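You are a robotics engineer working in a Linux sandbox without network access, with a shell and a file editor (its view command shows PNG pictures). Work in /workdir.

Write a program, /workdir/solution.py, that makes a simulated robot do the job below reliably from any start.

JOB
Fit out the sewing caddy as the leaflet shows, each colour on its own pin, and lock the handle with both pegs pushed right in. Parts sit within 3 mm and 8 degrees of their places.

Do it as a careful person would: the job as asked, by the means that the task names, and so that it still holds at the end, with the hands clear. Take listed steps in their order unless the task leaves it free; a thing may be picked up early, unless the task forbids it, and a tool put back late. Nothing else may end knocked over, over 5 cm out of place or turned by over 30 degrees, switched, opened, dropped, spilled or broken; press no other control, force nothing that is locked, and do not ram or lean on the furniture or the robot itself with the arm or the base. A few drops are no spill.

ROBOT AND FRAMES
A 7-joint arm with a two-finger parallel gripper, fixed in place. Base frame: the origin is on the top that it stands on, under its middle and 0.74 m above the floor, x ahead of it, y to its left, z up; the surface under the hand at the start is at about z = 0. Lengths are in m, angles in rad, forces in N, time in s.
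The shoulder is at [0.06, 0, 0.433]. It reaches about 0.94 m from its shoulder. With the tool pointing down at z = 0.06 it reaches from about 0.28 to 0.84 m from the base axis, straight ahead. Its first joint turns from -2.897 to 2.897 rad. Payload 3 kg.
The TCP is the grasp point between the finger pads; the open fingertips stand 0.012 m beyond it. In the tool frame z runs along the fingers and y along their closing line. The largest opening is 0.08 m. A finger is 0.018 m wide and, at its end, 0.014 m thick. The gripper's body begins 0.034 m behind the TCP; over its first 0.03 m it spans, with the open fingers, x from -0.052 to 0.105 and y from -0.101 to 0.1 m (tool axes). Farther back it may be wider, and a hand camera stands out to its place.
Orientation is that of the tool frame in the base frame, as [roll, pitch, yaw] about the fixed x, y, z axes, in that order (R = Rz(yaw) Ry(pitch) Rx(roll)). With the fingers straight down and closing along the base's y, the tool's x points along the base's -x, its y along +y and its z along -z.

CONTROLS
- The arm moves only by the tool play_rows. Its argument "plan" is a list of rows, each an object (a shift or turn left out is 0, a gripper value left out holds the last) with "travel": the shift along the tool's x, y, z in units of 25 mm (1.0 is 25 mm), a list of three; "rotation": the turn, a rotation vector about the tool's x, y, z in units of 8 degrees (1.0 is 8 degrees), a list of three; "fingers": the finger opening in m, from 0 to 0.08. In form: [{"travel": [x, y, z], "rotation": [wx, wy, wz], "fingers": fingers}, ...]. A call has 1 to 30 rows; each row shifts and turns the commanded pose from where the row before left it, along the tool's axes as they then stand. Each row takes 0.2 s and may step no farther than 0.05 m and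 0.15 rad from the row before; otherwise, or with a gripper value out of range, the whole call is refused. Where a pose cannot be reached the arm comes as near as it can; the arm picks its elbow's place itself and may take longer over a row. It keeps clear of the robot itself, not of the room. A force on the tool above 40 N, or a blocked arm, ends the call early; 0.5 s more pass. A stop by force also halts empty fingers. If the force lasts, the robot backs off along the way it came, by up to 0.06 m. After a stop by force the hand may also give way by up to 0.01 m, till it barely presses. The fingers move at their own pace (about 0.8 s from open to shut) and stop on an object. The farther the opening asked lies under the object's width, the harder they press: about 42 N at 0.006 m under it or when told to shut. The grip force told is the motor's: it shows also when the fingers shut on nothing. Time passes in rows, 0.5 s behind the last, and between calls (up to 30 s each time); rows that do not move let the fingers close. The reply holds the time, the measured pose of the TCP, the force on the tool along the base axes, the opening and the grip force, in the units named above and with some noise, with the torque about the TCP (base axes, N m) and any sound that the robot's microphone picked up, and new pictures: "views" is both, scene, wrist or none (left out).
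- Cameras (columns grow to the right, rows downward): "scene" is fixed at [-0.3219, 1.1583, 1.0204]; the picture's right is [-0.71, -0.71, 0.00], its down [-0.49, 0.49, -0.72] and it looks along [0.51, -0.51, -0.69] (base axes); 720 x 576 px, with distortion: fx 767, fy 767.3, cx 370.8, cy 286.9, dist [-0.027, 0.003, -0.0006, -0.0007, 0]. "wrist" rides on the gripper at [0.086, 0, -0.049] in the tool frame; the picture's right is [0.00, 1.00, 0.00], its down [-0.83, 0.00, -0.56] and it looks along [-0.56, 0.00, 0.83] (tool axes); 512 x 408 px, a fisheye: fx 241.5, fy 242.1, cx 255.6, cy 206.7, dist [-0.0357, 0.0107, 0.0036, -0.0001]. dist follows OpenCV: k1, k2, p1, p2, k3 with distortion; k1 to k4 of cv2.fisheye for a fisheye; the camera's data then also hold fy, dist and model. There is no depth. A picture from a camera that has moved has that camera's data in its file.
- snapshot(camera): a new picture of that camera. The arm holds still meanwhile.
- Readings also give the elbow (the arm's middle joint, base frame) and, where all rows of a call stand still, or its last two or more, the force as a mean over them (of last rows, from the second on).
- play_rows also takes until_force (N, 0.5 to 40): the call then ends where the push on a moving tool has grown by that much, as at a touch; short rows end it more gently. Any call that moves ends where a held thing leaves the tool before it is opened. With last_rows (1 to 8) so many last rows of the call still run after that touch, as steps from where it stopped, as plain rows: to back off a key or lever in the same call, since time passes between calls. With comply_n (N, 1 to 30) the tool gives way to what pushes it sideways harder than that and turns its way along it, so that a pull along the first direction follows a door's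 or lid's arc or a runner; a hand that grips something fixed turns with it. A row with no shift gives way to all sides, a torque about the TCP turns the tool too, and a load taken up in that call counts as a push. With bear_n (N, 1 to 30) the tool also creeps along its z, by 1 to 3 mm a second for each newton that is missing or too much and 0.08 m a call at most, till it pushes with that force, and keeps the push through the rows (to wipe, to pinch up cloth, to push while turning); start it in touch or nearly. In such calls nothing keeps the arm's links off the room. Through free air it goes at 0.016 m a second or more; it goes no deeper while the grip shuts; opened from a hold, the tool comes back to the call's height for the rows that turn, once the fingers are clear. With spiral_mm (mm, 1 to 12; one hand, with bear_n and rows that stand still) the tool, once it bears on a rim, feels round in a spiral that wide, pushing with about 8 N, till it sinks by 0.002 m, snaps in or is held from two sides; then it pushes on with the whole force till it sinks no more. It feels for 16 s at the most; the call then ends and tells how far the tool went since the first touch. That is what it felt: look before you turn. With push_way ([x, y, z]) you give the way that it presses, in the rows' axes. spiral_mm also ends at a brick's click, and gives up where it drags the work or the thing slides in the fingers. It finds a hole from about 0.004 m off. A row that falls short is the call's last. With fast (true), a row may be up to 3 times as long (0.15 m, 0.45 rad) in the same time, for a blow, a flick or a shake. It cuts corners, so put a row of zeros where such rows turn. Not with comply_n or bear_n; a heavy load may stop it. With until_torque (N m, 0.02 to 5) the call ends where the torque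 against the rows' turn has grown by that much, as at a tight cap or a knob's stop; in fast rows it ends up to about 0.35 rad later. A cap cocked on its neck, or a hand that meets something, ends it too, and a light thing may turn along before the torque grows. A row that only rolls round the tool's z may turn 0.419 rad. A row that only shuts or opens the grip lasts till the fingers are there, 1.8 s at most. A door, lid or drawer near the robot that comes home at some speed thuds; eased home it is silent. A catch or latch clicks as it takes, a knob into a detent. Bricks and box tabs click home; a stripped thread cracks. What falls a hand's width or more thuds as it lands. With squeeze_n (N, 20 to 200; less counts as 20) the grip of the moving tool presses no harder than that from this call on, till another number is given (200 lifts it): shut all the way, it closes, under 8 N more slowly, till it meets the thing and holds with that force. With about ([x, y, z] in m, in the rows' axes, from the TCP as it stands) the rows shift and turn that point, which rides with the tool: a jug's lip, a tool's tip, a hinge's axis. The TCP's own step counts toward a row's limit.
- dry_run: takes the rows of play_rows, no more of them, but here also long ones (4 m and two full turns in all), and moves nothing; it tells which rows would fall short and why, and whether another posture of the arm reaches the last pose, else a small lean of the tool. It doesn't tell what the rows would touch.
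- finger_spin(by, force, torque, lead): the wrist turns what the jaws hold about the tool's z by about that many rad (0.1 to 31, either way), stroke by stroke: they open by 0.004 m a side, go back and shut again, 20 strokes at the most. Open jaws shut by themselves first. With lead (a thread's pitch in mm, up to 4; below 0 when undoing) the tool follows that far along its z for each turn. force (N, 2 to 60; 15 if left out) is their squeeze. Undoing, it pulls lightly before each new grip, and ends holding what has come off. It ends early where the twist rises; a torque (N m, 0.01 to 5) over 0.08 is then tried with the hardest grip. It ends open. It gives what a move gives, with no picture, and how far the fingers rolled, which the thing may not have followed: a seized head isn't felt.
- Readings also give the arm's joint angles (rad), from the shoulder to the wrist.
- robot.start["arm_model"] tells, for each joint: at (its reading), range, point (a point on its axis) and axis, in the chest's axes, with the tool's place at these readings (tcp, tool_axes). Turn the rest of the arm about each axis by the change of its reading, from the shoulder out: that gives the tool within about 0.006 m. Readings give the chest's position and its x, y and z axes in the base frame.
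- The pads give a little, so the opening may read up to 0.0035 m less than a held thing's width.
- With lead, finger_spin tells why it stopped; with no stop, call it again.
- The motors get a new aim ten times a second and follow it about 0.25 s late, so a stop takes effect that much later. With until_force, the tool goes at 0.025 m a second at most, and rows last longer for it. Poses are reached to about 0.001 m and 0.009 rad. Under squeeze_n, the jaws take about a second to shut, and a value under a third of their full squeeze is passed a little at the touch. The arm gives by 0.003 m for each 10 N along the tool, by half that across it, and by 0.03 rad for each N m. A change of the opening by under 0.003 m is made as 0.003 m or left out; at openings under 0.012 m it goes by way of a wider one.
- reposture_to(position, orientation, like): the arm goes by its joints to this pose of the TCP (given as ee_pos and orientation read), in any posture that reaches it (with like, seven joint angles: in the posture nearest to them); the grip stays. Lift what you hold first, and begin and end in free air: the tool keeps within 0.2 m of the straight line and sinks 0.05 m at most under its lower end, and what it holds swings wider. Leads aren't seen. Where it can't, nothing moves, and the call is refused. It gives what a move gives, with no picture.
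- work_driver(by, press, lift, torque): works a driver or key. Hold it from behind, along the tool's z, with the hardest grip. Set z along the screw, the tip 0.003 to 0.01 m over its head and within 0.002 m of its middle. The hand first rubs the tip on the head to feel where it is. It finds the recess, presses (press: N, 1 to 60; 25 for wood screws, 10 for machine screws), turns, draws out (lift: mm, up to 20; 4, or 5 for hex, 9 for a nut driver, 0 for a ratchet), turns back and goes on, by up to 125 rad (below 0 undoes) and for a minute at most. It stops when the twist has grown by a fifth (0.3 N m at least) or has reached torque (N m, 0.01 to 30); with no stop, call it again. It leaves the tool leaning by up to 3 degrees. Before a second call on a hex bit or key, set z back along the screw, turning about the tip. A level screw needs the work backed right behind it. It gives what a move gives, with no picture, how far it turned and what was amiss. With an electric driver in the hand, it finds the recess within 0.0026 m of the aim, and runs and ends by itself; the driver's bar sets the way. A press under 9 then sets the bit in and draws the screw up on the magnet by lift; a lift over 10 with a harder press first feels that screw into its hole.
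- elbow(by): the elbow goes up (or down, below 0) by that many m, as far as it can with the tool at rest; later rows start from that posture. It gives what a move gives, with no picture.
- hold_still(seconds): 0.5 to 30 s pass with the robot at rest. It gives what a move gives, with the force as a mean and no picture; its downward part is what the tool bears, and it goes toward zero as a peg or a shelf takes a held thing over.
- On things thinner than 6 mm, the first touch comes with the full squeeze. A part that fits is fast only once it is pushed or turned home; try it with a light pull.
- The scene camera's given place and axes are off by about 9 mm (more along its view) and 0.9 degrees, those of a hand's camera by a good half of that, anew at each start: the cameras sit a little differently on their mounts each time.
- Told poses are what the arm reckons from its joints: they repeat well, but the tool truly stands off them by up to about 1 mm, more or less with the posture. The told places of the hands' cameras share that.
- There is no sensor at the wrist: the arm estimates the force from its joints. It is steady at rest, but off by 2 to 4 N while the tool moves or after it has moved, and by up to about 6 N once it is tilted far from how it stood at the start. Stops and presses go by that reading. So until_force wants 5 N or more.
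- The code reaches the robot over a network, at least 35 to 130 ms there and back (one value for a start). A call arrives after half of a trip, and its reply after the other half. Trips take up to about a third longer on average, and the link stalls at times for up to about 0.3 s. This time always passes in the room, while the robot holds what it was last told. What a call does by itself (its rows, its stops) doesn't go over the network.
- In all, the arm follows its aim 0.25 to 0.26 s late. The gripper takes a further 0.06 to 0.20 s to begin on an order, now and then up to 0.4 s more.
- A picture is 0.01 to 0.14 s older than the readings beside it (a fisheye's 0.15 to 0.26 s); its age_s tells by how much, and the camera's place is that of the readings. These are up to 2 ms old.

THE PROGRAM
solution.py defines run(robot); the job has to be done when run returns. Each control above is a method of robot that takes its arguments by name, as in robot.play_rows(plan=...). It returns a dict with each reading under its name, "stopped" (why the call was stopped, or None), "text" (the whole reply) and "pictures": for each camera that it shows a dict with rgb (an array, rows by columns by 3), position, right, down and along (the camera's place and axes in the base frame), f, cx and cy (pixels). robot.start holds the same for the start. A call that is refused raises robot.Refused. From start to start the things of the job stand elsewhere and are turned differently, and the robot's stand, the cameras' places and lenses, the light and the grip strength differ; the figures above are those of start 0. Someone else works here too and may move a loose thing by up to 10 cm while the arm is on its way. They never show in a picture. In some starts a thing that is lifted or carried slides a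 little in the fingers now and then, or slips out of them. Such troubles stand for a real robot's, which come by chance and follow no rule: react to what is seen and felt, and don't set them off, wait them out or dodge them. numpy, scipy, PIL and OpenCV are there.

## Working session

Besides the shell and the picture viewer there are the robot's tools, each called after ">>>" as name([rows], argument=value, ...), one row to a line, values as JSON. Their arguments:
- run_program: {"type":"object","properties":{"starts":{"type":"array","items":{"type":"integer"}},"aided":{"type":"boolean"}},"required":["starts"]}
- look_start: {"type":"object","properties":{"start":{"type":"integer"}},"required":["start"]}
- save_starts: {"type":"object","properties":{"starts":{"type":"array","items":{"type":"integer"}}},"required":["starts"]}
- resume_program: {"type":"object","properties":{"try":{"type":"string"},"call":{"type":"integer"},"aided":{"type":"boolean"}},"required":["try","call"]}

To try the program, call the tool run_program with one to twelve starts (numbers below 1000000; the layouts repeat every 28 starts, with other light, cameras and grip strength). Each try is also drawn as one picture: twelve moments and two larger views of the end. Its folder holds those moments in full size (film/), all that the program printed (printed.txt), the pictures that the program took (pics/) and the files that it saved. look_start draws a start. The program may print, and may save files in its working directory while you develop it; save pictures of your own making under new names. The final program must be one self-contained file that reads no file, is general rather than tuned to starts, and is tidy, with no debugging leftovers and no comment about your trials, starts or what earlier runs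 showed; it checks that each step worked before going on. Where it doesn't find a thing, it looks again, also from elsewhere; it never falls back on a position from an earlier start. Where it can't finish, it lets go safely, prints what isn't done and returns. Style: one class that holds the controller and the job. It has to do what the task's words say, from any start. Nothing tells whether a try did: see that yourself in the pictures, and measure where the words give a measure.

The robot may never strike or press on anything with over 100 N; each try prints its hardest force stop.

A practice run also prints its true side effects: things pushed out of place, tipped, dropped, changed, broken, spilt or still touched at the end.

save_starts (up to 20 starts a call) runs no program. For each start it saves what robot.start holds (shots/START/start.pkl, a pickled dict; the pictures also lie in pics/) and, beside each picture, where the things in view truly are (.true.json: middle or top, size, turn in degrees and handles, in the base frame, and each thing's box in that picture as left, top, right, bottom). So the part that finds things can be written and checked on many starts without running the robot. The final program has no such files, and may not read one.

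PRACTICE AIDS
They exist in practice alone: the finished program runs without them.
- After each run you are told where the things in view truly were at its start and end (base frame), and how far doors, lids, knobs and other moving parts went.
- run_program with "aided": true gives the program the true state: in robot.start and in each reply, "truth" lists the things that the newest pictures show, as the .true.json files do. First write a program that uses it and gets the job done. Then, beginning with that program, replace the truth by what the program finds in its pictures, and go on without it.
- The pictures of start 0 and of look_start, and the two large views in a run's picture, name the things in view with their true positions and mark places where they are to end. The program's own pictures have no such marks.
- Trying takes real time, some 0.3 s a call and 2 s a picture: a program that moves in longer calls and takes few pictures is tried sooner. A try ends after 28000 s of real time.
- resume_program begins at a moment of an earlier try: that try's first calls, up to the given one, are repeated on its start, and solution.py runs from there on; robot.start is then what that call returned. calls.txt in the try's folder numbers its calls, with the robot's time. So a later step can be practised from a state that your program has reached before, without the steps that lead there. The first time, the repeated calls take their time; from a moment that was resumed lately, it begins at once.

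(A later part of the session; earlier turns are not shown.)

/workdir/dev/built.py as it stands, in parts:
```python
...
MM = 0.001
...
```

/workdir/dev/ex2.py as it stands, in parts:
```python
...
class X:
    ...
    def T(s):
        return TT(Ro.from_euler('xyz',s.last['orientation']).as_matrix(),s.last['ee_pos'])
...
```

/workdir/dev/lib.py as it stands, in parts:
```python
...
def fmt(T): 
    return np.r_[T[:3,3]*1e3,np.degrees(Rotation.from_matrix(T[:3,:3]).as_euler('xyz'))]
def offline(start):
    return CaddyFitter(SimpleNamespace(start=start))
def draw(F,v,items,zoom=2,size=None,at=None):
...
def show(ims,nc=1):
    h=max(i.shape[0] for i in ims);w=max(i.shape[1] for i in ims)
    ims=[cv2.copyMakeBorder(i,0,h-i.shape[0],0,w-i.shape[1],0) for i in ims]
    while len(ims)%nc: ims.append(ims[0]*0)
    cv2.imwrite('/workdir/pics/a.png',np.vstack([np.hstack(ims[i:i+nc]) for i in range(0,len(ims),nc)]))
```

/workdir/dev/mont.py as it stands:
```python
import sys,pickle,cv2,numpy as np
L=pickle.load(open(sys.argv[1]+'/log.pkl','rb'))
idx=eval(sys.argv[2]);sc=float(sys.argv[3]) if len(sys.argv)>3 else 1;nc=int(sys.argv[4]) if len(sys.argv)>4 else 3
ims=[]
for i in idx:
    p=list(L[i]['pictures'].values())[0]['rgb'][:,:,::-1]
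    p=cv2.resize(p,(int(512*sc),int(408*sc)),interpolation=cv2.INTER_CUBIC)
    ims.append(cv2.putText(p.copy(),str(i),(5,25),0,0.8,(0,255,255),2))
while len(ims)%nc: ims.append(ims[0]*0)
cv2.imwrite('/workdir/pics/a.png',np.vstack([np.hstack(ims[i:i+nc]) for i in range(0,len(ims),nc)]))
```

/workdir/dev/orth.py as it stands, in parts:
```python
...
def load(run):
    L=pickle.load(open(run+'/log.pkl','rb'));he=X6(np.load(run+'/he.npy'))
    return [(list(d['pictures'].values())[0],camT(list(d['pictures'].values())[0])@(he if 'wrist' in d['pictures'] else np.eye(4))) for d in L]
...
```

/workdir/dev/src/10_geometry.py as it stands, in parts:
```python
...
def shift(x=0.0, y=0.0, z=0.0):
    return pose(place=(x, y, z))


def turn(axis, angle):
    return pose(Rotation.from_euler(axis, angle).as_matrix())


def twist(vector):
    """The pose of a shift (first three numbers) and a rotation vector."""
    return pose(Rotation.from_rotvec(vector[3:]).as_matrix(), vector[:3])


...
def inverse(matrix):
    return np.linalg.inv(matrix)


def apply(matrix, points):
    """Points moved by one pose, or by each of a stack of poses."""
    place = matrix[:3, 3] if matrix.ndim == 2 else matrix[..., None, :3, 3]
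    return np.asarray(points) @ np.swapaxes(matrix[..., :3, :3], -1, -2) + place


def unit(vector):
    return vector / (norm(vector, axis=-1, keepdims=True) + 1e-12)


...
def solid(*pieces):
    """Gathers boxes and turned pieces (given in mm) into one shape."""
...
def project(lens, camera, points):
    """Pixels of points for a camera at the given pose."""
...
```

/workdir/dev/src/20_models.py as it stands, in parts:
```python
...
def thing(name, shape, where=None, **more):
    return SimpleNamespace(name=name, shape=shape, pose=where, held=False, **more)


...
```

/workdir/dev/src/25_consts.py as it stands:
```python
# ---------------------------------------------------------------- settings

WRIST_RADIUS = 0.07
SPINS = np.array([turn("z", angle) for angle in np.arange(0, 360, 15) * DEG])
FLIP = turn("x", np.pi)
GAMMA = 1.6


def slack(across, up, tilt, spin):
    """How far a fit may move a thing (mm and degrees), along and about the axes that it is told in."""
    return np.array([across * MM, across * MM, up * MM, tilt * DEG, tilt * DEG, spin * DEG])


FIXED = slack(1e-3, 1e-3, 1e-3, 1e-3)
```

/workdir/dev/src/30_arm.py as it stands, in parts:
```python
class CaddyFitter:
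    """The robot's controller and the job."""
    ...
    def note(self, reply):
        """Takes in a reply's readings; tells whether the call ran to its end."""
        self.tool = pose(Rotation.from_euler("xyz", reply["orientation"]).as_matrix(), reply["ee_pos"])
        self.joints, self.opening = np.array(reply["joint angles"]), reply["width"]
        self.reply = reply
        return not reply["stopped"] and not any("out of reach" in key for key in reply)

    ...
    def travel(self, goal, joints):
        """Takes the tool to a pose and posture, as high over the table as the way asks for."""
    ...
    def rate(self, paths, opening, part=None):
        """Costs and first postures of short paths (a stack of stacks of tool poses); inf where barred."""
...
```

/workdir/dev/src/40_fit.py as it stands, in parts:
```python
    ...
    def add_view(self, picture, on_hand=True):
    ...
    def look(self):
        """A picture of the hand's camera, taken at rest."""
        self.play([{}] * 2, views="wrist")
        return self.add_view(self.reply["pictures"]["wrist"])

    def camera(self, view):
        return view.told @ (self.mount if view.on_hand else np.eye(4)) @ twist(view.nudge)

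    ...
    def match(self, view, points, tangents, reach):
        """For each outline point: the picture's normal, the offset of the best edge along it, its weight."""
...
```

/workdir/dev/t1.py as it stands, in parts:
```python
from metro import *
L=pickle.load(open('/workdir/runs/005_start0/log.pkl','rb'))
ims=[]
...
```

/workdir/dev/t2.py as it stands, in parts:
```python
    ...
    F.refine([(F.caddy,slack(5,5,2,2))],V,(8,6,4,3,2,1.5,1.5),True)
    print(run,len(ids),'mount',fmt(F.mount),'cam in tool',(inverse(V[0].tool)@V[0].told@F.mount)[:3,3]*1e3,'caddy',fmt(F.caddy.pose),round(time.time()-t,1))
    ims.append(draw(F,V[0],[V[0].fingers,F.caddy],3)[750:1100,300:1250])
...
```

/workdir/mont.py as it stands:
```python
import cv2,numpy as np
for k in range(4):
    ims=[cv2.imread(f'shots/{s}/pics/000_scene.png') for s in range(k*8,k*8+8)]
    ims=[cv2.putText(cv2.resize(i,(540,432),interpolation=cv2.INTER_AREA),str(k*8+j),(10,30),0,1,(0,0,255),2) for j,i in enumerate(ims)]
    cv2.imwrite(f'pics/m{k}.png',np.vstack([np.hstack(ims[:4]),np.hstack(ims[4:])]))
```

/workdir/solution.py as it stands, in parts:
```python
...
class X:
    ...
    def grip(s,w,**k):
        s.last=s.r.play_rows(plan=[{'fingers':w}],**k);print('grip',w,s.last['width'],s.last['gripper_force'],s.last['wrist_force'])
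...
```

View /workdir/pics/a.png

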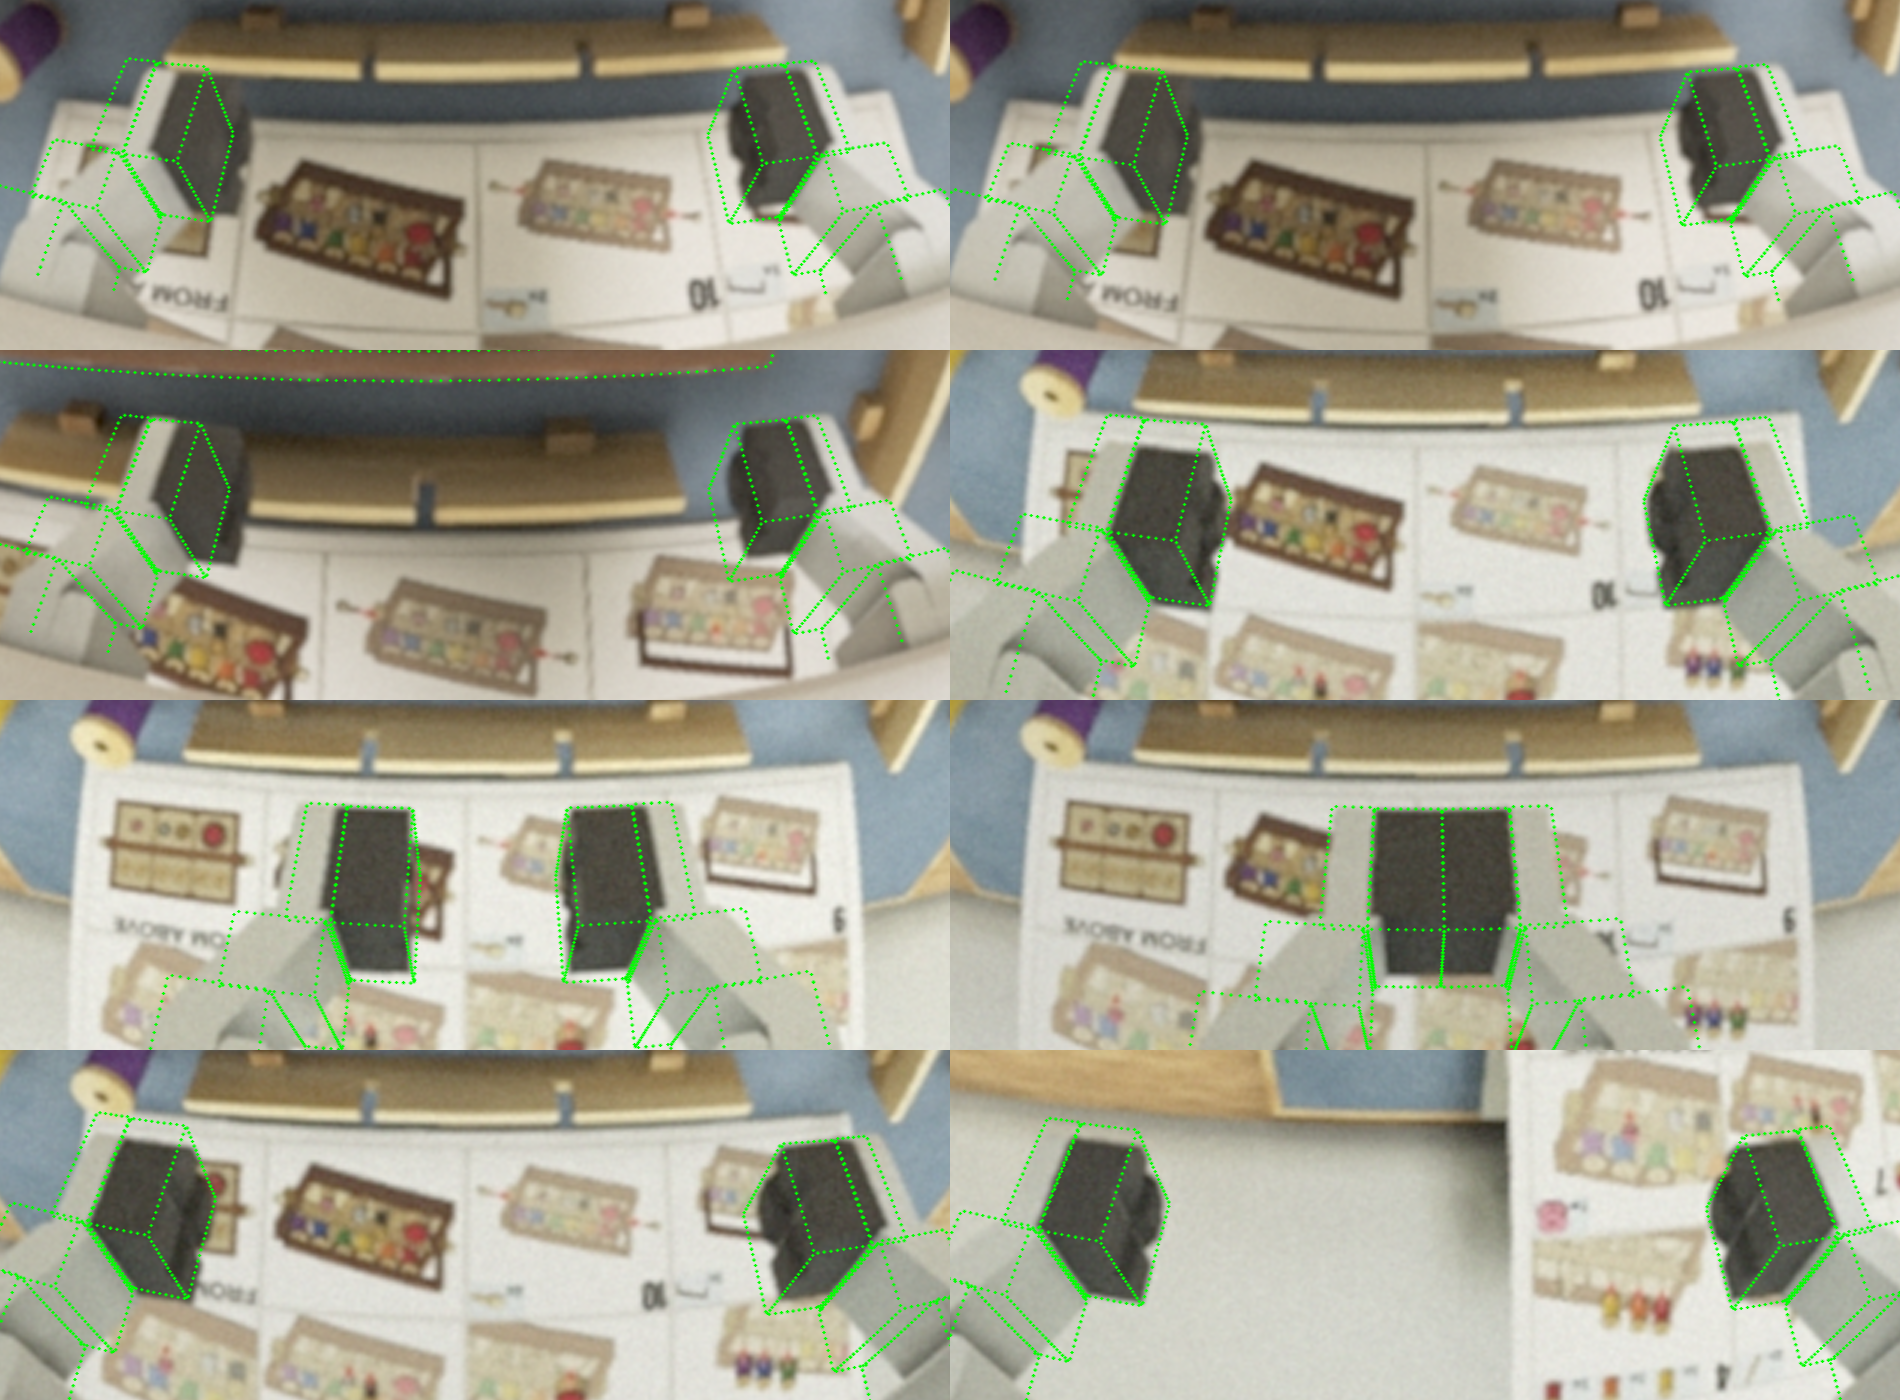

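```bash
cd /workdir/dev; cat > t3.py <<'E'
from lib import *
from scipy.optimize import least_squares
L=pickle.load(open('/workdir/runs/005_start0/log.pkl','rb'))
F=offline(pickle.load(open('/workdir/shots/0/start.pkl','rb')));V=[];O=[]
for i in range(6,12):
    F.note(L[i]);V.append(F.add_view(L[i]['pictures']['wrist']));O.append(L[i]['width'])
R0=twist(np.r_[0,0,0,np.radians([0,-0.56,-0.3])])
def segs(p,o):
    x,yo,yo2,z0=p
    S=np.array([[(x,1.5,12),(x,yo-1,12)],[(x,yo,10.5),(x,yo,z0+2)],[(x-3,yo2,z0),(-x+3,yo2,z0)],[(-x,yo2-1,z0),(-x,1.5,z0)]])*MM
    S[...,1]+=o/2
    S=np.vstack([S,S*(1,-1,1)]);t=np.linspace(0,1,5)[None,:,None]
    return (S[:,:1]+t*(S[:,1:]-S[:,:1])).reshape(-1,3),np.repeat(unit(S[:,1]-S[:,0]),5,0)
z=np.r_[8.75,8.6,8,-5.5,-1.6,1.3,5.]
for reach in (5,4,3,2,2,2):
    F.mount=shift(*z[4:]*MM)@R0;T=[]
    for v,o in zip(V,O):
        P,t=segs(z[:4],o);P=apply(v.tool,P);n,off,w=F.match(v,P,t@v.tool[:3,:3].T,reach)
        T.append((n,(project(v.lens,F.camera(v),P)*n).sum(1)+off,w))
    def res(z):
        F.mount=shift(*z[4:]*MM)@R0
        return np.concatenate([w*((project(v.lens,F.camera(v),apply(v.tool,segs(z[:4],o)[0]))*n).sum(1)-m) for v,o,(n,m,w) in zip(V,O,T)])
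    r=least_squares(res,z,loss='cauchy',f_scale=0.3,diff_step=1e-3);z=r.x
    print(z,np.median(np.abs(r.fun)))
print(r.fun.reshape(6,8,5).mean(2));print(np.sqrt(np.diag(np.linalg.inv(r.jac.T@r.jac)))*0.2)
print('cam in tool',(inverse(V[0].tool)@F.camera(V[0]))[:3,3]*1e3)
ims=[]
for v,o in zip(V,O):
    im=draw(F,v,[],4)
    for u in project(v.lens,F.camera(v),apply(v.tool,segs(z[:4],o)[0])):cv2.circle(im,tuple(np.round(((u+0.5)*4-0.5)*4).astype(int)),6,(0,255,0),-1,cv2.LINE_AA,2)
    ims.append(im[1080:1400,500:1550])
show(ims,2)
E
OMP_NUM_THREADS=1 python t3.py
```

```text
[ 9.43  8.08  8.09 -1.87 -1.48  1.57 10.01] 0.21322476569723392
[ 9.51  8.11  8.18 -1.86 -1.49  1.49  9.88] 0.21215343682442267
[ 9.51  8.12  8.18 -1.85 -1.49  1.48  9.89] 0.19051269431983542
[ 9.53  8.08  8.19 -1.83 -1.49  1.47  9.88] 0.14447174234675025
[ 9.53  8.07  8.19 -1.82 -1.49  1.48  9.91] 0.15402087391120745
[ 9.53  8.07  8.18 -1.82 -1.49  1.48  9.91] 0.15133884212278303
[[ 0.09 -0.07  0.06 -0.07 -0.01  0.89  0.12 -0.27]
 [-0.11 -1.    0.08  0.07 -0.2   1.73  0.1  -0.07]
 [-0.2  -0.85 -0.05  0.16 -0.07  1.66 -0.13 -0.18]
 [-0.02  0.   -0.26  0.04 -0.24  0.   -0.16  0.22]
 [-0.21  0.12 -0.1   0.02  0.05 -0.13  0.03  0.08]
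 [ 0.01  0.49  0.12 -0.22  0.04 -0.15  0.08  0.07]]
[0.09 0.04 0.04 0.1  0.02 0.06 0.11]
cam in tool [ 79.11  -2.18 -40.42]
```

View /workdir/pics/a.png

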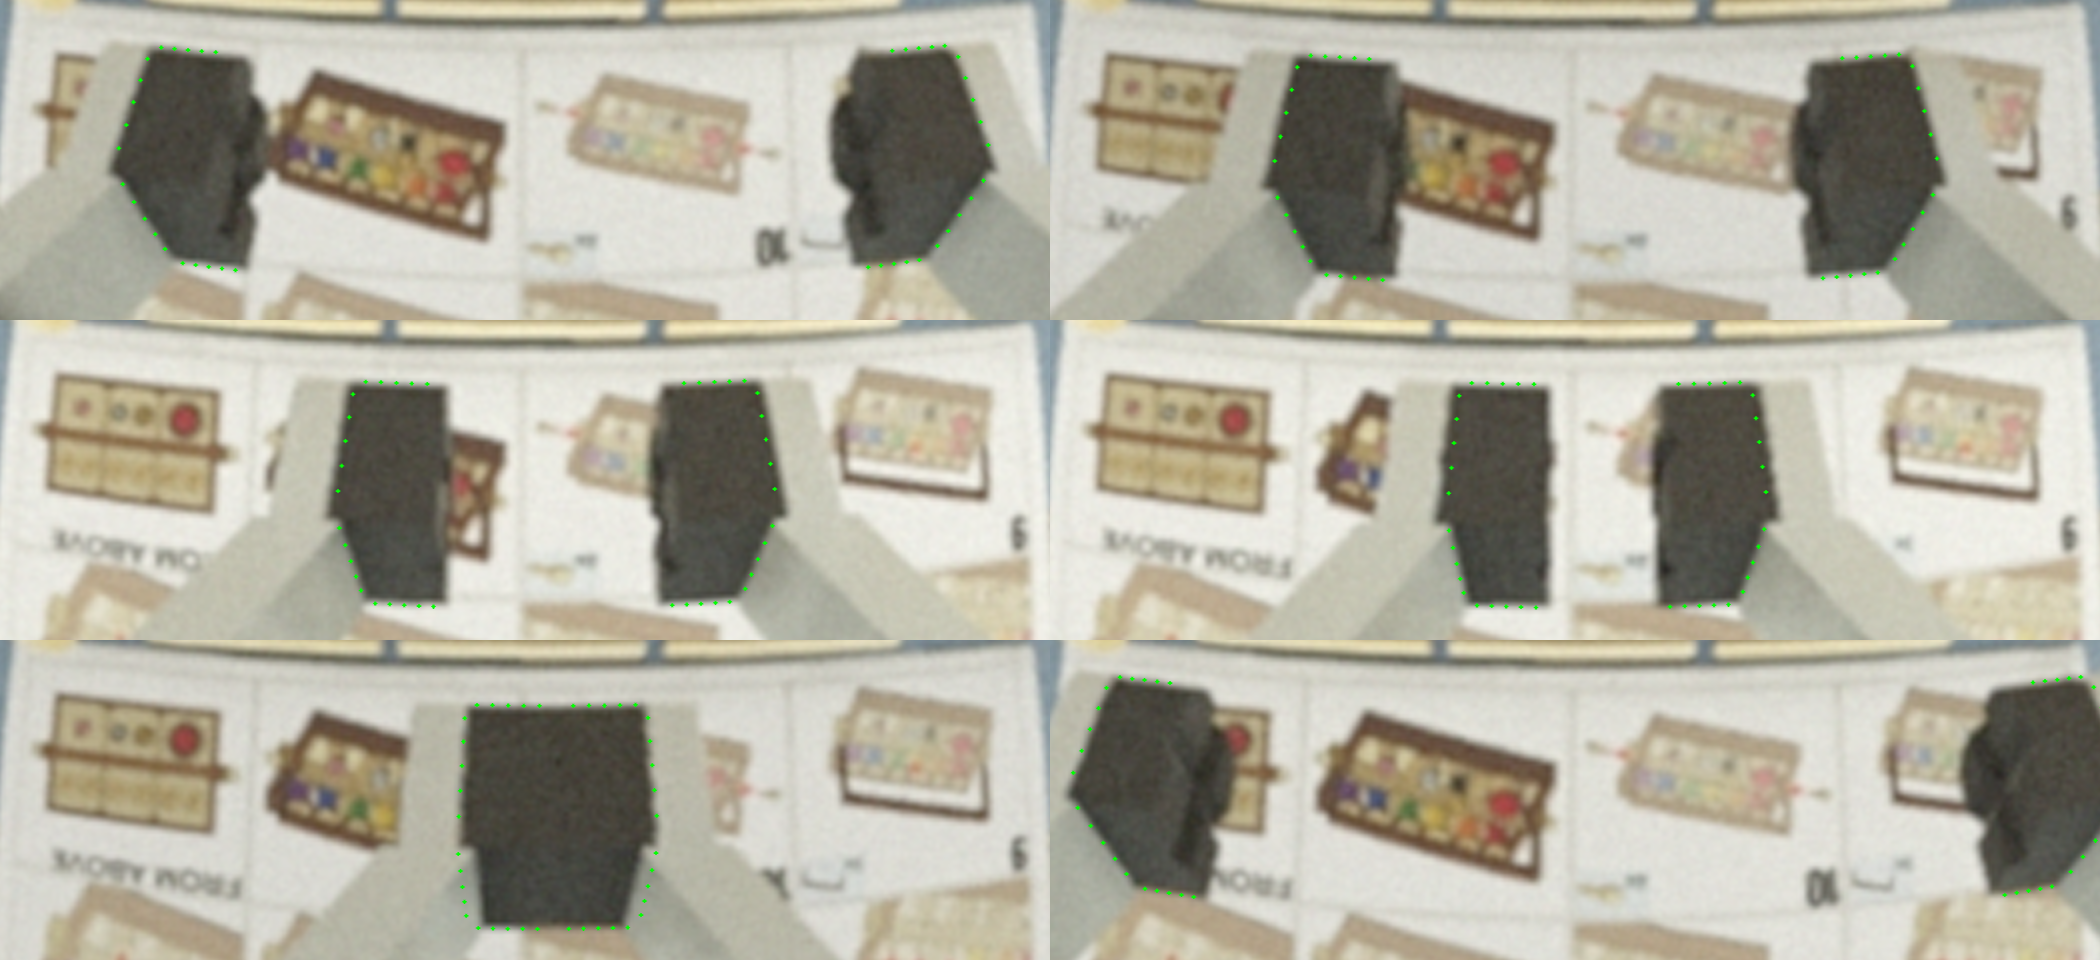

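```bash
cd /workdir/dev; cat > t4.py <<'E'
from lib import *
import json
for s in range(28):
    T=json.load(open(f'/workdir/shots/{s}/pics/000_scene.true.json'))['things']
    g={t['name']:t for t in T}
    l=np.array(g['long divider']['centre']);h=np.array(g['carrying handle']['centre'])
    yaw=np.arctan2(*(h-l)[1::-1])-np.arctan2(-105,-338)
    M=shift(l[0],l[1],0)@turn('z',yaw)@shift(0,-0.0155,0)
    print(s,'mat',fmt(M)[[0,1,5]].round(0),' '.join('%s(%d,%d%s)'%(t['name'].split()[0][:3],*(apply(inverse(M),t['centre'])[:2]*1e3),',t%d'%t['tilt'] if t['tilt']>1 else '') for t in T if 'divider' not in t['name'] and 'handle' not in t['name']))
E
OMP_NUM_THREADS=1 python t4.py
```

```text
0 mat [418. 500. -90.] sew(0,-139) red(275,-54) ora(183,-92) yel(248,9) gre(222,-243) blu(273,-114) pur(156,-3) wou(340,-124) pin(315,-204) nee(340,10) ste(340,-59) loc(-220,-184,t18)
1 mat [ 500. -368.  180.] sew(-43,-135) red(262,-79) ora(195,-120) yel(274,20) gre(162,-237) blu(274,-129) pur(209,20) wou(258,-23) pin(314,-204) nee(323,-21) ste(318,-132) loc(-235,-160,t9)
2 mat [ 490. -369. -180.] sew(0,-139) red(286,-64) ora(198,-235) yel(275,19) gre(220,-31) blu(274,-130) pur(210,19) wou(339,-125) pin(314,-205) nee(339,9) ste(339,-60) loc(-237,-282)
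3 mat [418. 500. -90.] sew(0,-139) red(252,-79) ora(234,-324) yel(290,21) gre(188,-132) blu(275,-129) pur(167,15) wou(325,-32) pin(315,-204) nee(301,-81) ste(359,-80) loc(-231,-309)
4 mat [418. 500. -90.] sew(0,-139) red(280,-80) ora(217,-342) yel(275,20) gre(210,-54) blu(339,-56) pur(195,-1) wou(262,-155) pin(315,-204) nee(340,10) ste(287,-33) loc(-254,-227,t63)
5 mat [ 500. -368.  180.] sew(0,-139) red(274,-54) ora(198,-80) yel(246,18) gre(86,-335) blu(288,-105) pur(157,-1) wou(329,-118) pin(314,-204) nee(355,-18) ste(386,-113,t92) loc(-221,-256,t9)
6 mat [ 500. -368.  180.] sew(-34,-166,t2) red(274,-54) ora(224,-54) yel(288,15) gre(146,-350) blu(274,-129) pur(220,-161) wou(320,-86) pin(314,-204) nee(399,-81,t90) ste(320,-41) loc(-220,-203,t4)
7 mat [418. 350. -90.] sew(0,-139) red(276,-23) ora(193,-156) yel(275,20) gre(210,-54) blu(275,-129) pur(209,20) wou(282,-69) pin(374,-110,t21) nee(339,10) ste(383,-22,t92) loc(-228,-297,t2)
8 mat [ 500. -368.  180.] sew(0,-139) red(392,-111,t90) ora(193,-191) yel(252,-11) gre(195,-32) blu(261,-98) pur(209,20) wou(315,-108) pin(314,-204) nee(334,-37) ste(330,-147) loc(-237,-254,t9)
9 mat [418. 500. -90.] sew(0,-139) red(353,-127) ora(117,-366) yel(275,20) gre(210,-144) blu(281,-102) pur(164,32) wou(299,-154) pin(315,-204) nee(335,-23) ste(328,-75) loc(-220,-203,t4)
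10 mat [ 500. -368.  180.] sew(0,-139) red(274,-54) ora(135,-294,t90) yel(305,4) gre(217,-29) blu(247,-113) pur(192,-152) wou(309,-145) pin(314,-204) nee(402,-16,t90) ste(262,-1) loc(-237,-241,t9)
11 mat [418. 500. -90.] sew(12,-142) red(259,-74) ora(212,9) yel(275,20) gre(160,14) blu(248,-133) pur(211,-251) wou(324,-107) pin(315,-204) nee(340,10) ste(384,-52,t92) loc(-232,-235,t9)
12 mat [418. 500. -90.] sew(-55,-167) red(281,-76) ora(186,-207) yel(258,0) gre(163,-51) blu(275,-129) pur(202,-120) wou(340,-124) pin(315,-204) nee(305,-16) ste(401,-81,t180) loc(-220,-203,t4)
13 mat [418. 500. -89.] sew(0,-139) red(272,-75) ora(187,-34) yel(276,-10) gre(86,-373) blu(275,-129) pur(210,20) wou(339,-124) pin(314,-204) nee(327,-18) ste(325,-82) loc(-221,-203,t4)
14 mat [ 500. -360.  180.] sew(3,-171) red(246,-36) ora(225,29) yel(274,20) gre(218,-289,t90) blu(270,-92) pur(171,19) wou(279,-140) pin(314,-204) nee(323,-18) ste(339,-59) loc(-220,-203,t4)
15 mat [ 500. -368.  180.] sew(34,-175) red(274,-54) ora(210,-142) yel(274,20) gre(206,-26) blu(265,-113) pur(197,31) wou(368,-157,t35) pin(314,-204) nee(375,25) ste(339,-59) loc(-220,-203,t4)
16 mat [418. 500. -90.] sew(0,-139) red(275,-54) ora(187,-107) yel(275,20) gre(108,-300,t90) blu(258,-108) pur(156,12) wou(337,-144) pin(315,-204) nee(340,10) ste(318,-65) loc(-235,-271,t9)
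17 mat [ 500. -368.  180.] sew(0,-139) red(297,-32) ora(79,-322) yel(274,20) gre(156,25) blu(285,-146) pur(44,-21) wou(368,-106,t35) pin(314,-204) nee(355,-28) ste(347,-149) loc(-253,-245,t9)
18 mat [ 500. -368.  180.] sew(-42,-179,t2) red(274,-54) ora(222,-248) yel(289,33) gre(170,-96) blu(274,-129) pur(213,-166) wou(357,-142) pin(314,-204) nee(339,10) ste(340,-36) loc(-220,-203,t4)
19 mat [418. 500. -90.] sew(-12,-118) red(248,-58) ora(184,-177) yel(259,-5) gre(190,-45) blu(275,-129) pur(156,30) wou(351,-150) pin(315,-204) nee(321,-76) ste(383,-55,t92) loc(-232,-258,t18)
20 mat [ 500. -368.  180.] sew(0,-139) red(343,-43) ora(109,-360) yel(274,20) gre(145,-293) blu(314,-146) pur(236,-142) wou(352,-96) pin(314,-204) nee(339,10) ste(429,-143,t92) loc(-275,-303,t175)
21 mat [ 510. -370. -180.] sew(0,-139) red(329,-138) ora(187,-163) yel(265,-34) gre(145,-380) blu(274,-130) pur(207,-32) wou(347,-78) pin(315,-205) nee(339,10) ste(331,-35) loc(-242,-167,t9)
22 mat [ 500. -368.  180.] sew(0,-139) red(274,-54) ora(217,-254) yel(283,-2) gre(149,-328) blu(274,-129) pur(228,13) wou(339,-124) pin(314,-204) nee(357,-37) ste(326,-86) loc(-241,-282)
23 mat [ 500. -368.  180.] sew(0,-139) red(274,-54) ora(209,-129) yel(259,6) gre(184,-65) blu(261,-132) pur(187,6) wou(339,-124) pin(314,-204) nee(320,-19) ste(404,-61,t158) loc(-238,-182,t13)
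24 mat [418. 500. -90.] sew(62,-171,t2) red(265,-33) ora(215,-115) yel(295,23) gre(210,-54) blu(400,-157,t90) pur(208,11) wou(317,-128) pin(315,-204) nee(340,10) ste(340,-43) loc(-228,-258,t15)
25 mat [ 500. -368.  180.] sew(-23,-160) red(259,-75) ora(131,-74) yel(254,23) gre(111,-317) blu(245,-127) pur(209,20) wou(356,-96) pin(314,-204) nee(406,-8,t90) ste(339,-59) loc(-220,-203,t4)
26 mat [ 500. -368.  180.] sew(0,-139) red(295,-65) ora(150,-274) yel(274,20) gre(186,-128) blu(273,-149) pur(223,17) wou(339,-124) pin(314,-204) nee(407,25,t90) ste(378,-73,t92) loc(-218,-239,t9)
27 mat [ 500. -368.  180.] sew(0,-139) red(262,-24) ora(204,-248) yel(309,33) gre(180,-22) blu(274,-129) pur(225,-119) wou(339,-124) pin(314,-204) nee(407,-38,t90) ste(321,-54) loc(-243,-257,t9)
```

```bash
cd /workdir/dev; cat > src/45_look.py <<'E'
    def view_from(self, target, away, heading=None, lean=20 * DEG):
        """Looks at a point from this far, with the camera's side toward the heading if that can be."""
        reach = shift(*-(CAMERA_PLACE + away * CAMERA_RAY))
        goals = shift(*target) @ SPINS @ turn("y", -lean) @ FLIP @ reach
        cost, joints = self.rate(goals[:, None], self.opening)
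        side = self.tool[:2, 0] if heading is None else heading[:2]
        cost -= 2 * SPINS[:, :2, 0] @ unit(side)
        for best in np.argsort(cost)[:3]:
            if np.isfinite(cost[best]) and self.travel(goals[best], joints[best]):
                return self.look()
        return None

    def set_mat(self, where):
        self.mat.pose = self.fixtures.pose = where
        self.leaflet.pose = where @ LEAFLET_ON_MAT

E
cat >> src/25_consts.py <<'E'
CAMERA_PLACE = np.array([0.086, 0, -0.048])
CAMERA_RAY = np.array([-np.sin(20 * DEG), 0, np.cos(20 * DEG)])


E
cat > devtail.py <<'E'

import pickle, time
np.set_printoptions(precision=2,suppress=True,linewidth=200)
def fmt(T): 
    return np.r_[T[:3,3]*1e3,np.degrees(Rotation.from_matrix(T[:3,:3]).as_euler('xyz'))]
def mat_from_truth(T):
    g={t['name']:t for t in T}
    l=np.array(g['long divider']['centre']);h=np.array(g['carrying handle']['centre'])
    yaw=np.arctan2(*(h-l)[1::-1])-np.arctan2(-105,-338)
    return shift(l[0],l[1],0)@turn('z',yaw)@shift(0,-0.0155,0)
E
cat > x_survey.py <<'E'
def run(robot):
    F=CaddyFitter(robot);log=[robot.start]
    T=robot.start['truth'];T=T['things'] if isinstance(T,dict) else T
    M=mat_from_truth(T);F.set_mat(M)
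    F.things.append(thing('all',solid(box(-360,440,-400,60,0,90,'a'),box(-350,-325,-240,60,0,140,'a')),M))
    for (x,y),away,h,lean,op in (((290,-90),.27,180,20,.08),((260,-170),.30,-90,15,.08),((0,-140),.26,-90,20,.05),((-230,-150),.29,-135,15,.03),((-200,-120),.27,0,15,.08),((0,-140),.25,45,5,.015),((30,-140),.25,180,35,.0),((330,-70),.22,-45,15,.08),((200,-270),.25,135,20,.08)):
        if abs(op-F.opening)>.004:F.grip(op)
        t=F.reply['time']
        v=F.view_from(apply(M,(x*MM,y*MM,.02)),away,(M@turn('z',h*DEG))[:3,0],lean*DEG)
        if v is None:print('no view',x,y,F.reply['text'][:300]);continue
        log.append(F.reply)
    pickle.dump(log,open('log.pkl','wb'))
    print(F.reply['time'])
E
cat > mk.sh <<'E'
#!/bin/bash
cd /workdir/dev; if [ -n "$1" ]; then cat src/*.py devtail.py "$@" > ../solution.py; else cat src/*.py > ../solution.py; fi
python -m py_compile ../solution.py && wc -l ../solution.py
E
chmod +x mk.sh; ./mk.sh x_survey.py
```

```text
659 ../solution.py
```

>>> run_program(starts=[0,1], aided=true)

```text
start 0: the program ran to its end; ended at 52 s after 33 calls; force stops 0; side effects: none; picture: runs/008_start0/film.png
truly, at the start (base frame, m): sewing caddy middle [0.278, 0.5, 0.042], turned -90.0 degrees; long divider middle [0.433, 0.5, 0.027], turned -90.0 degrees; cross divider middle [0.373, 0.775, 0.027], turned 0.0 degrees; cross divider middle [0.373, 0.715, 0.027], turned 0.0 degrees; red cotton reel middle [0.363, 0.225, 0.035], turned -90.0 degrees; orange cotton reel middle [0.325, 0.317, 0.035], turned 68.0 degrees; yellow cotton reel middle [0.427, 0.252, 0.035], turned 149.0 degrees; green cotton reel middle [0.174, 0.278, 0.035], turned 88.0 degrees; blue cotton reel middle [0.303, 0.227,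 0.035], turned 52.0 degrees; purple cotton reel middle [0.414, 0.344, 0.035], turned -16.0 degrees; wound bobbin middle [0.293, 0.16, 0.015], turned -90.0 degrees; pincushion middle [0.213, 0.185, 0.038], turned -90.0 degrees; needle case middle [0.428, 0.16, 0.046], turned -90.0 degrees; steel thimble middle [0.358, 0.16, 0.021], turned -90.0 degrees; carrying handle middle [0.328, 0.838, 0.072], turned 0.0 degrees; locking peg middle [0.233, 0.721, 0.022], turned 34.0 degrees
truly, at the end (base frame, m): sewing caddy middle [0.278, 0.5, 0.042], turned -90.0 degrees; long divider middle [0.433, 0.5, 0.027], turned -90.0 degrees; cross divider middle [0.373, 0.775, 0.027], turned 0.0 degrees; cross divider middle [0.373, 0.715, 0.027], turned 0.0 degrees; red cotton reel middle [0.363, 0.225, 0.035], turned -90.0 degrees; orange cotton reel middle [0.325, 0.317, 0.035], turned 68.0 degrees; yellow cotton reel middle [0.427, 0.252, 0.035], turned 149.0 degrees; green cotton reel middle [0.174, 0.278, 0.035], turned 88.0 degrees; blue cotton reel middle [0.303, 0.227, 0.035], turned 52.0 degrees; purple cotton reel middle [0.414, 0.344, 0.035], turned -16.0 degrees; wound bobbin middle [0.293, 0.16, 0.015], turned -90.0 degrees; pincushion middle [0.213, 0.185, 0.038], turned -90.0 degrees; needle case middle [0.428, 0.16, 0.046], turned -90.0 degrees; steel thimble middle [0.358, 0.16, 0.021], turned -90.0 degrees; carrying handle middle [0.328, 0.838, 0.072], turned 0.0 degrees; locking peg middle [0.233, 0.721, 0.022], turned 34.0 degrees
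52.2

start 1: the program ran to its end; ended at 53 s after 33 calls; force stops 0; side effects: none; picture: runs/008_start1/film.png
truly, at the start (base frame, m): sewing caddy middle [0.543, -0.232, 0.042], turned 1.0 degrees; long divider middle [0.5, -0.383, 0.027], turned 180.0 degrees; cross divider middle [0.775, -0.323, 0.027], turned -90.0 degrees; cross divider middle [0.715, -0.323, 0.027], turned -90.0 degrees; red cotton reel middle [0.238, -0.288, 0.035], turned -116.0 degrees; orange cotton reel middle [0.304, -0.247, 0.035], turned 30.0 degrees; yellow cotton reel middle [0.225, -0.388, 0.035], turned 180.0 degrees; green cotton reel middle [0.337, -0.13, 0.035], turned -171.0 degrees; blue cotton reel middle [0.225, -0.238, 0.035], turned 180.0 degrees; purple cotton reel middle [0.29, -0.388, 0.035], turned 180.0 degrees; wound bobbin middle [0.241, -0.344, 0.015], turned -84.0 degrees; pincushion middle [0.185, -0.163, 0.038], turned 180.0 degrees; needle case middle [0.176, -0.346, 0.046], turned -92.0 degrees; steel thimble middle [0.181, -0.235, 0.021], turned -174.0 degrees; carrying handle middle [0.838, -0.278, 0.072], turned -90.0 degrees; locking peg middle [0.735, -0.207, 0.018], turned 21.0 degrees
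truly, at the end (base frame, m): sewing caddy middle [0.543, -0.232, 0.042], turned 1.0 degrees; long divider middle [0.5, -0.383, 0.027], turned 180.0 degrees; cross divider middle [0.775, -0.323, 0.027], turned -90.0 degrees; cross divider middle [0.715, -0.323, 0.027], turned -90.0 degrees; red cotton reel middle [0.238, -0.288, 0.035], turned -116.0 degrees; orange cotton reel middle [0.304, -0.247, 0.035], turned 30.0 degrees; yellow cotton reel middle [0.225, -0.388, 0.035], turned 180.0 degrees; green cotton reel middle [0.337, -0.13, 0.035], turned -171.0 degrees; blue cotton reel middle [0.225, -0.238, 0.035], turned 180.0 degrees; purple cotton reel middle [0.29, -0.388, 0.035], turned 180.0 degrees; wound bobbin middle [0.241, -0.344, 0.015], turned -84.0 degrees; pincushion middle [0.185, -0.163, 0.038], turned 180.0 degrees; needle case middle [0.176, -0.346, 0.046], turned -92.0 degrees; steel thimble middle [0.181, -0.235, 0.021], turned -174.0 degrees; carrying handle middle [0.838, -0.278, 0.072], turned -90.0 degrees; locking peg middle [0.735, -0.207, 0.018], turned 21.0 degrees
53.3
```

```bash
cd /workdir; OMP_NUM_THREADS=1 python dev/mont.py runs/008_start1 "range(1,10)" 1 3; du -sh runs/008_start1; df -h /workdir | tail -1
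```

```text
16M	runs/008_start1
/dev/vda        252G  1.7G   80G   3% /
```

View /workdir/pics/a.png

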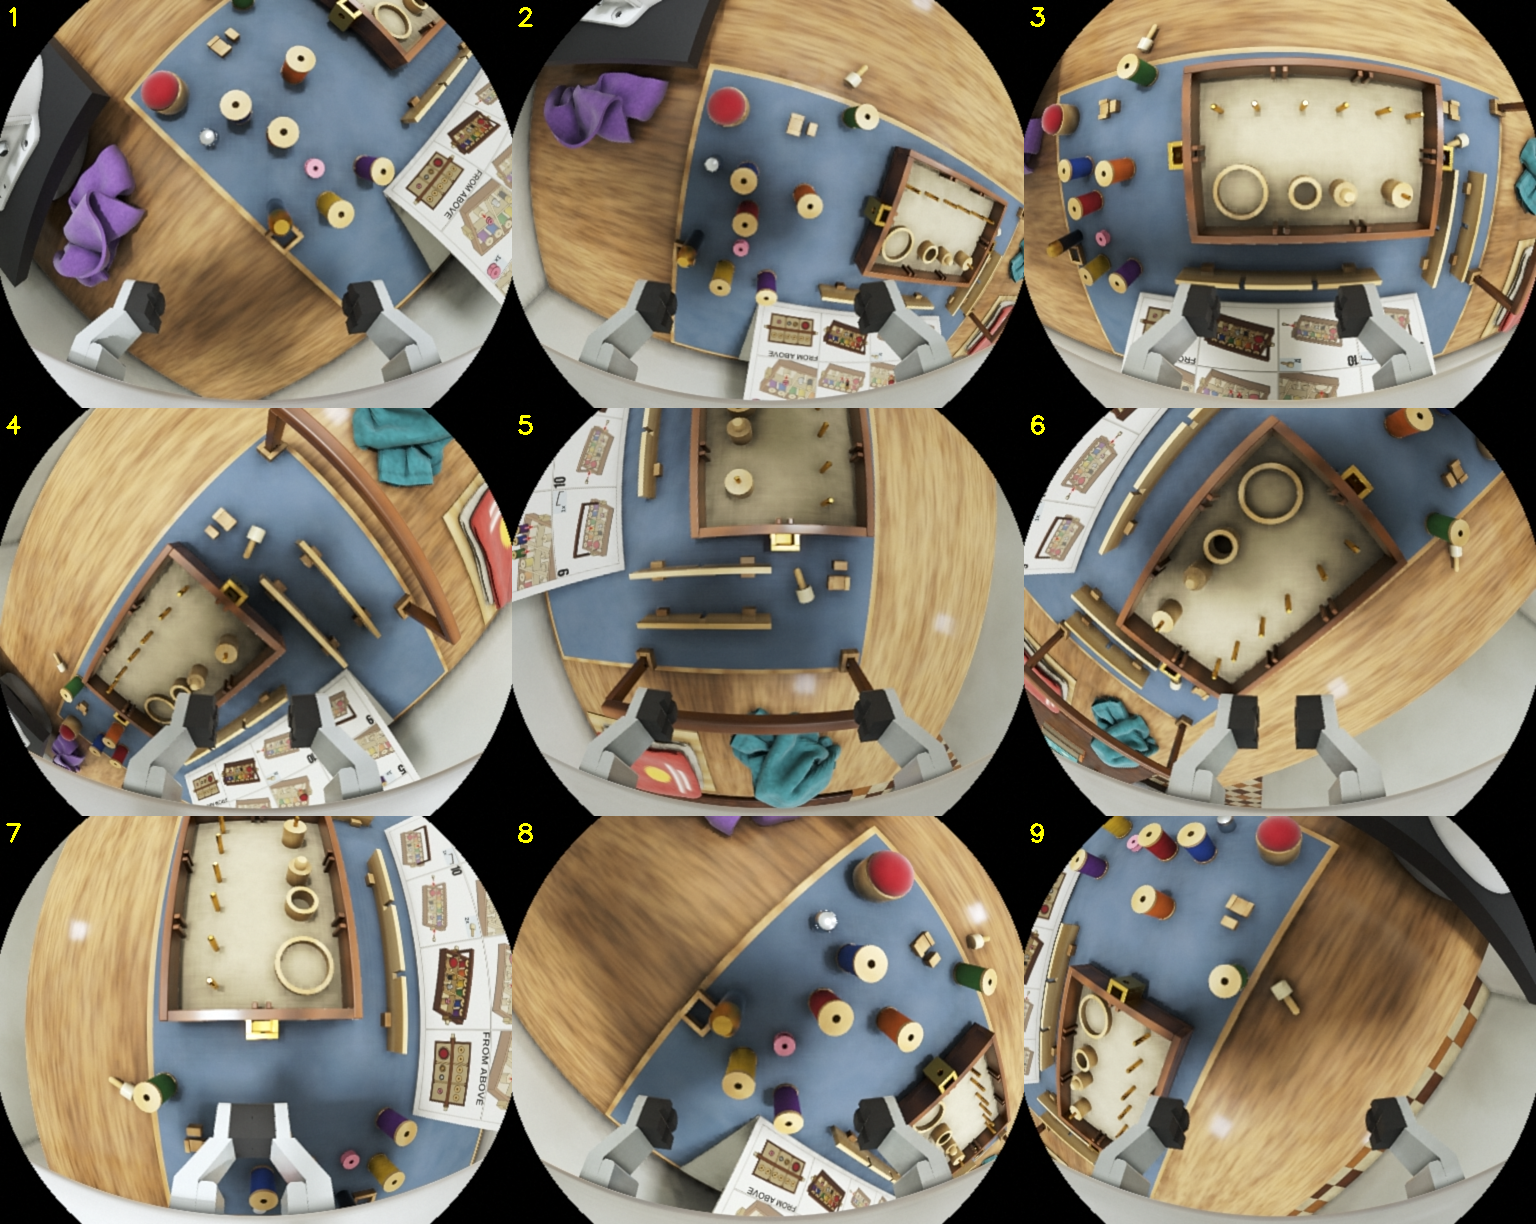

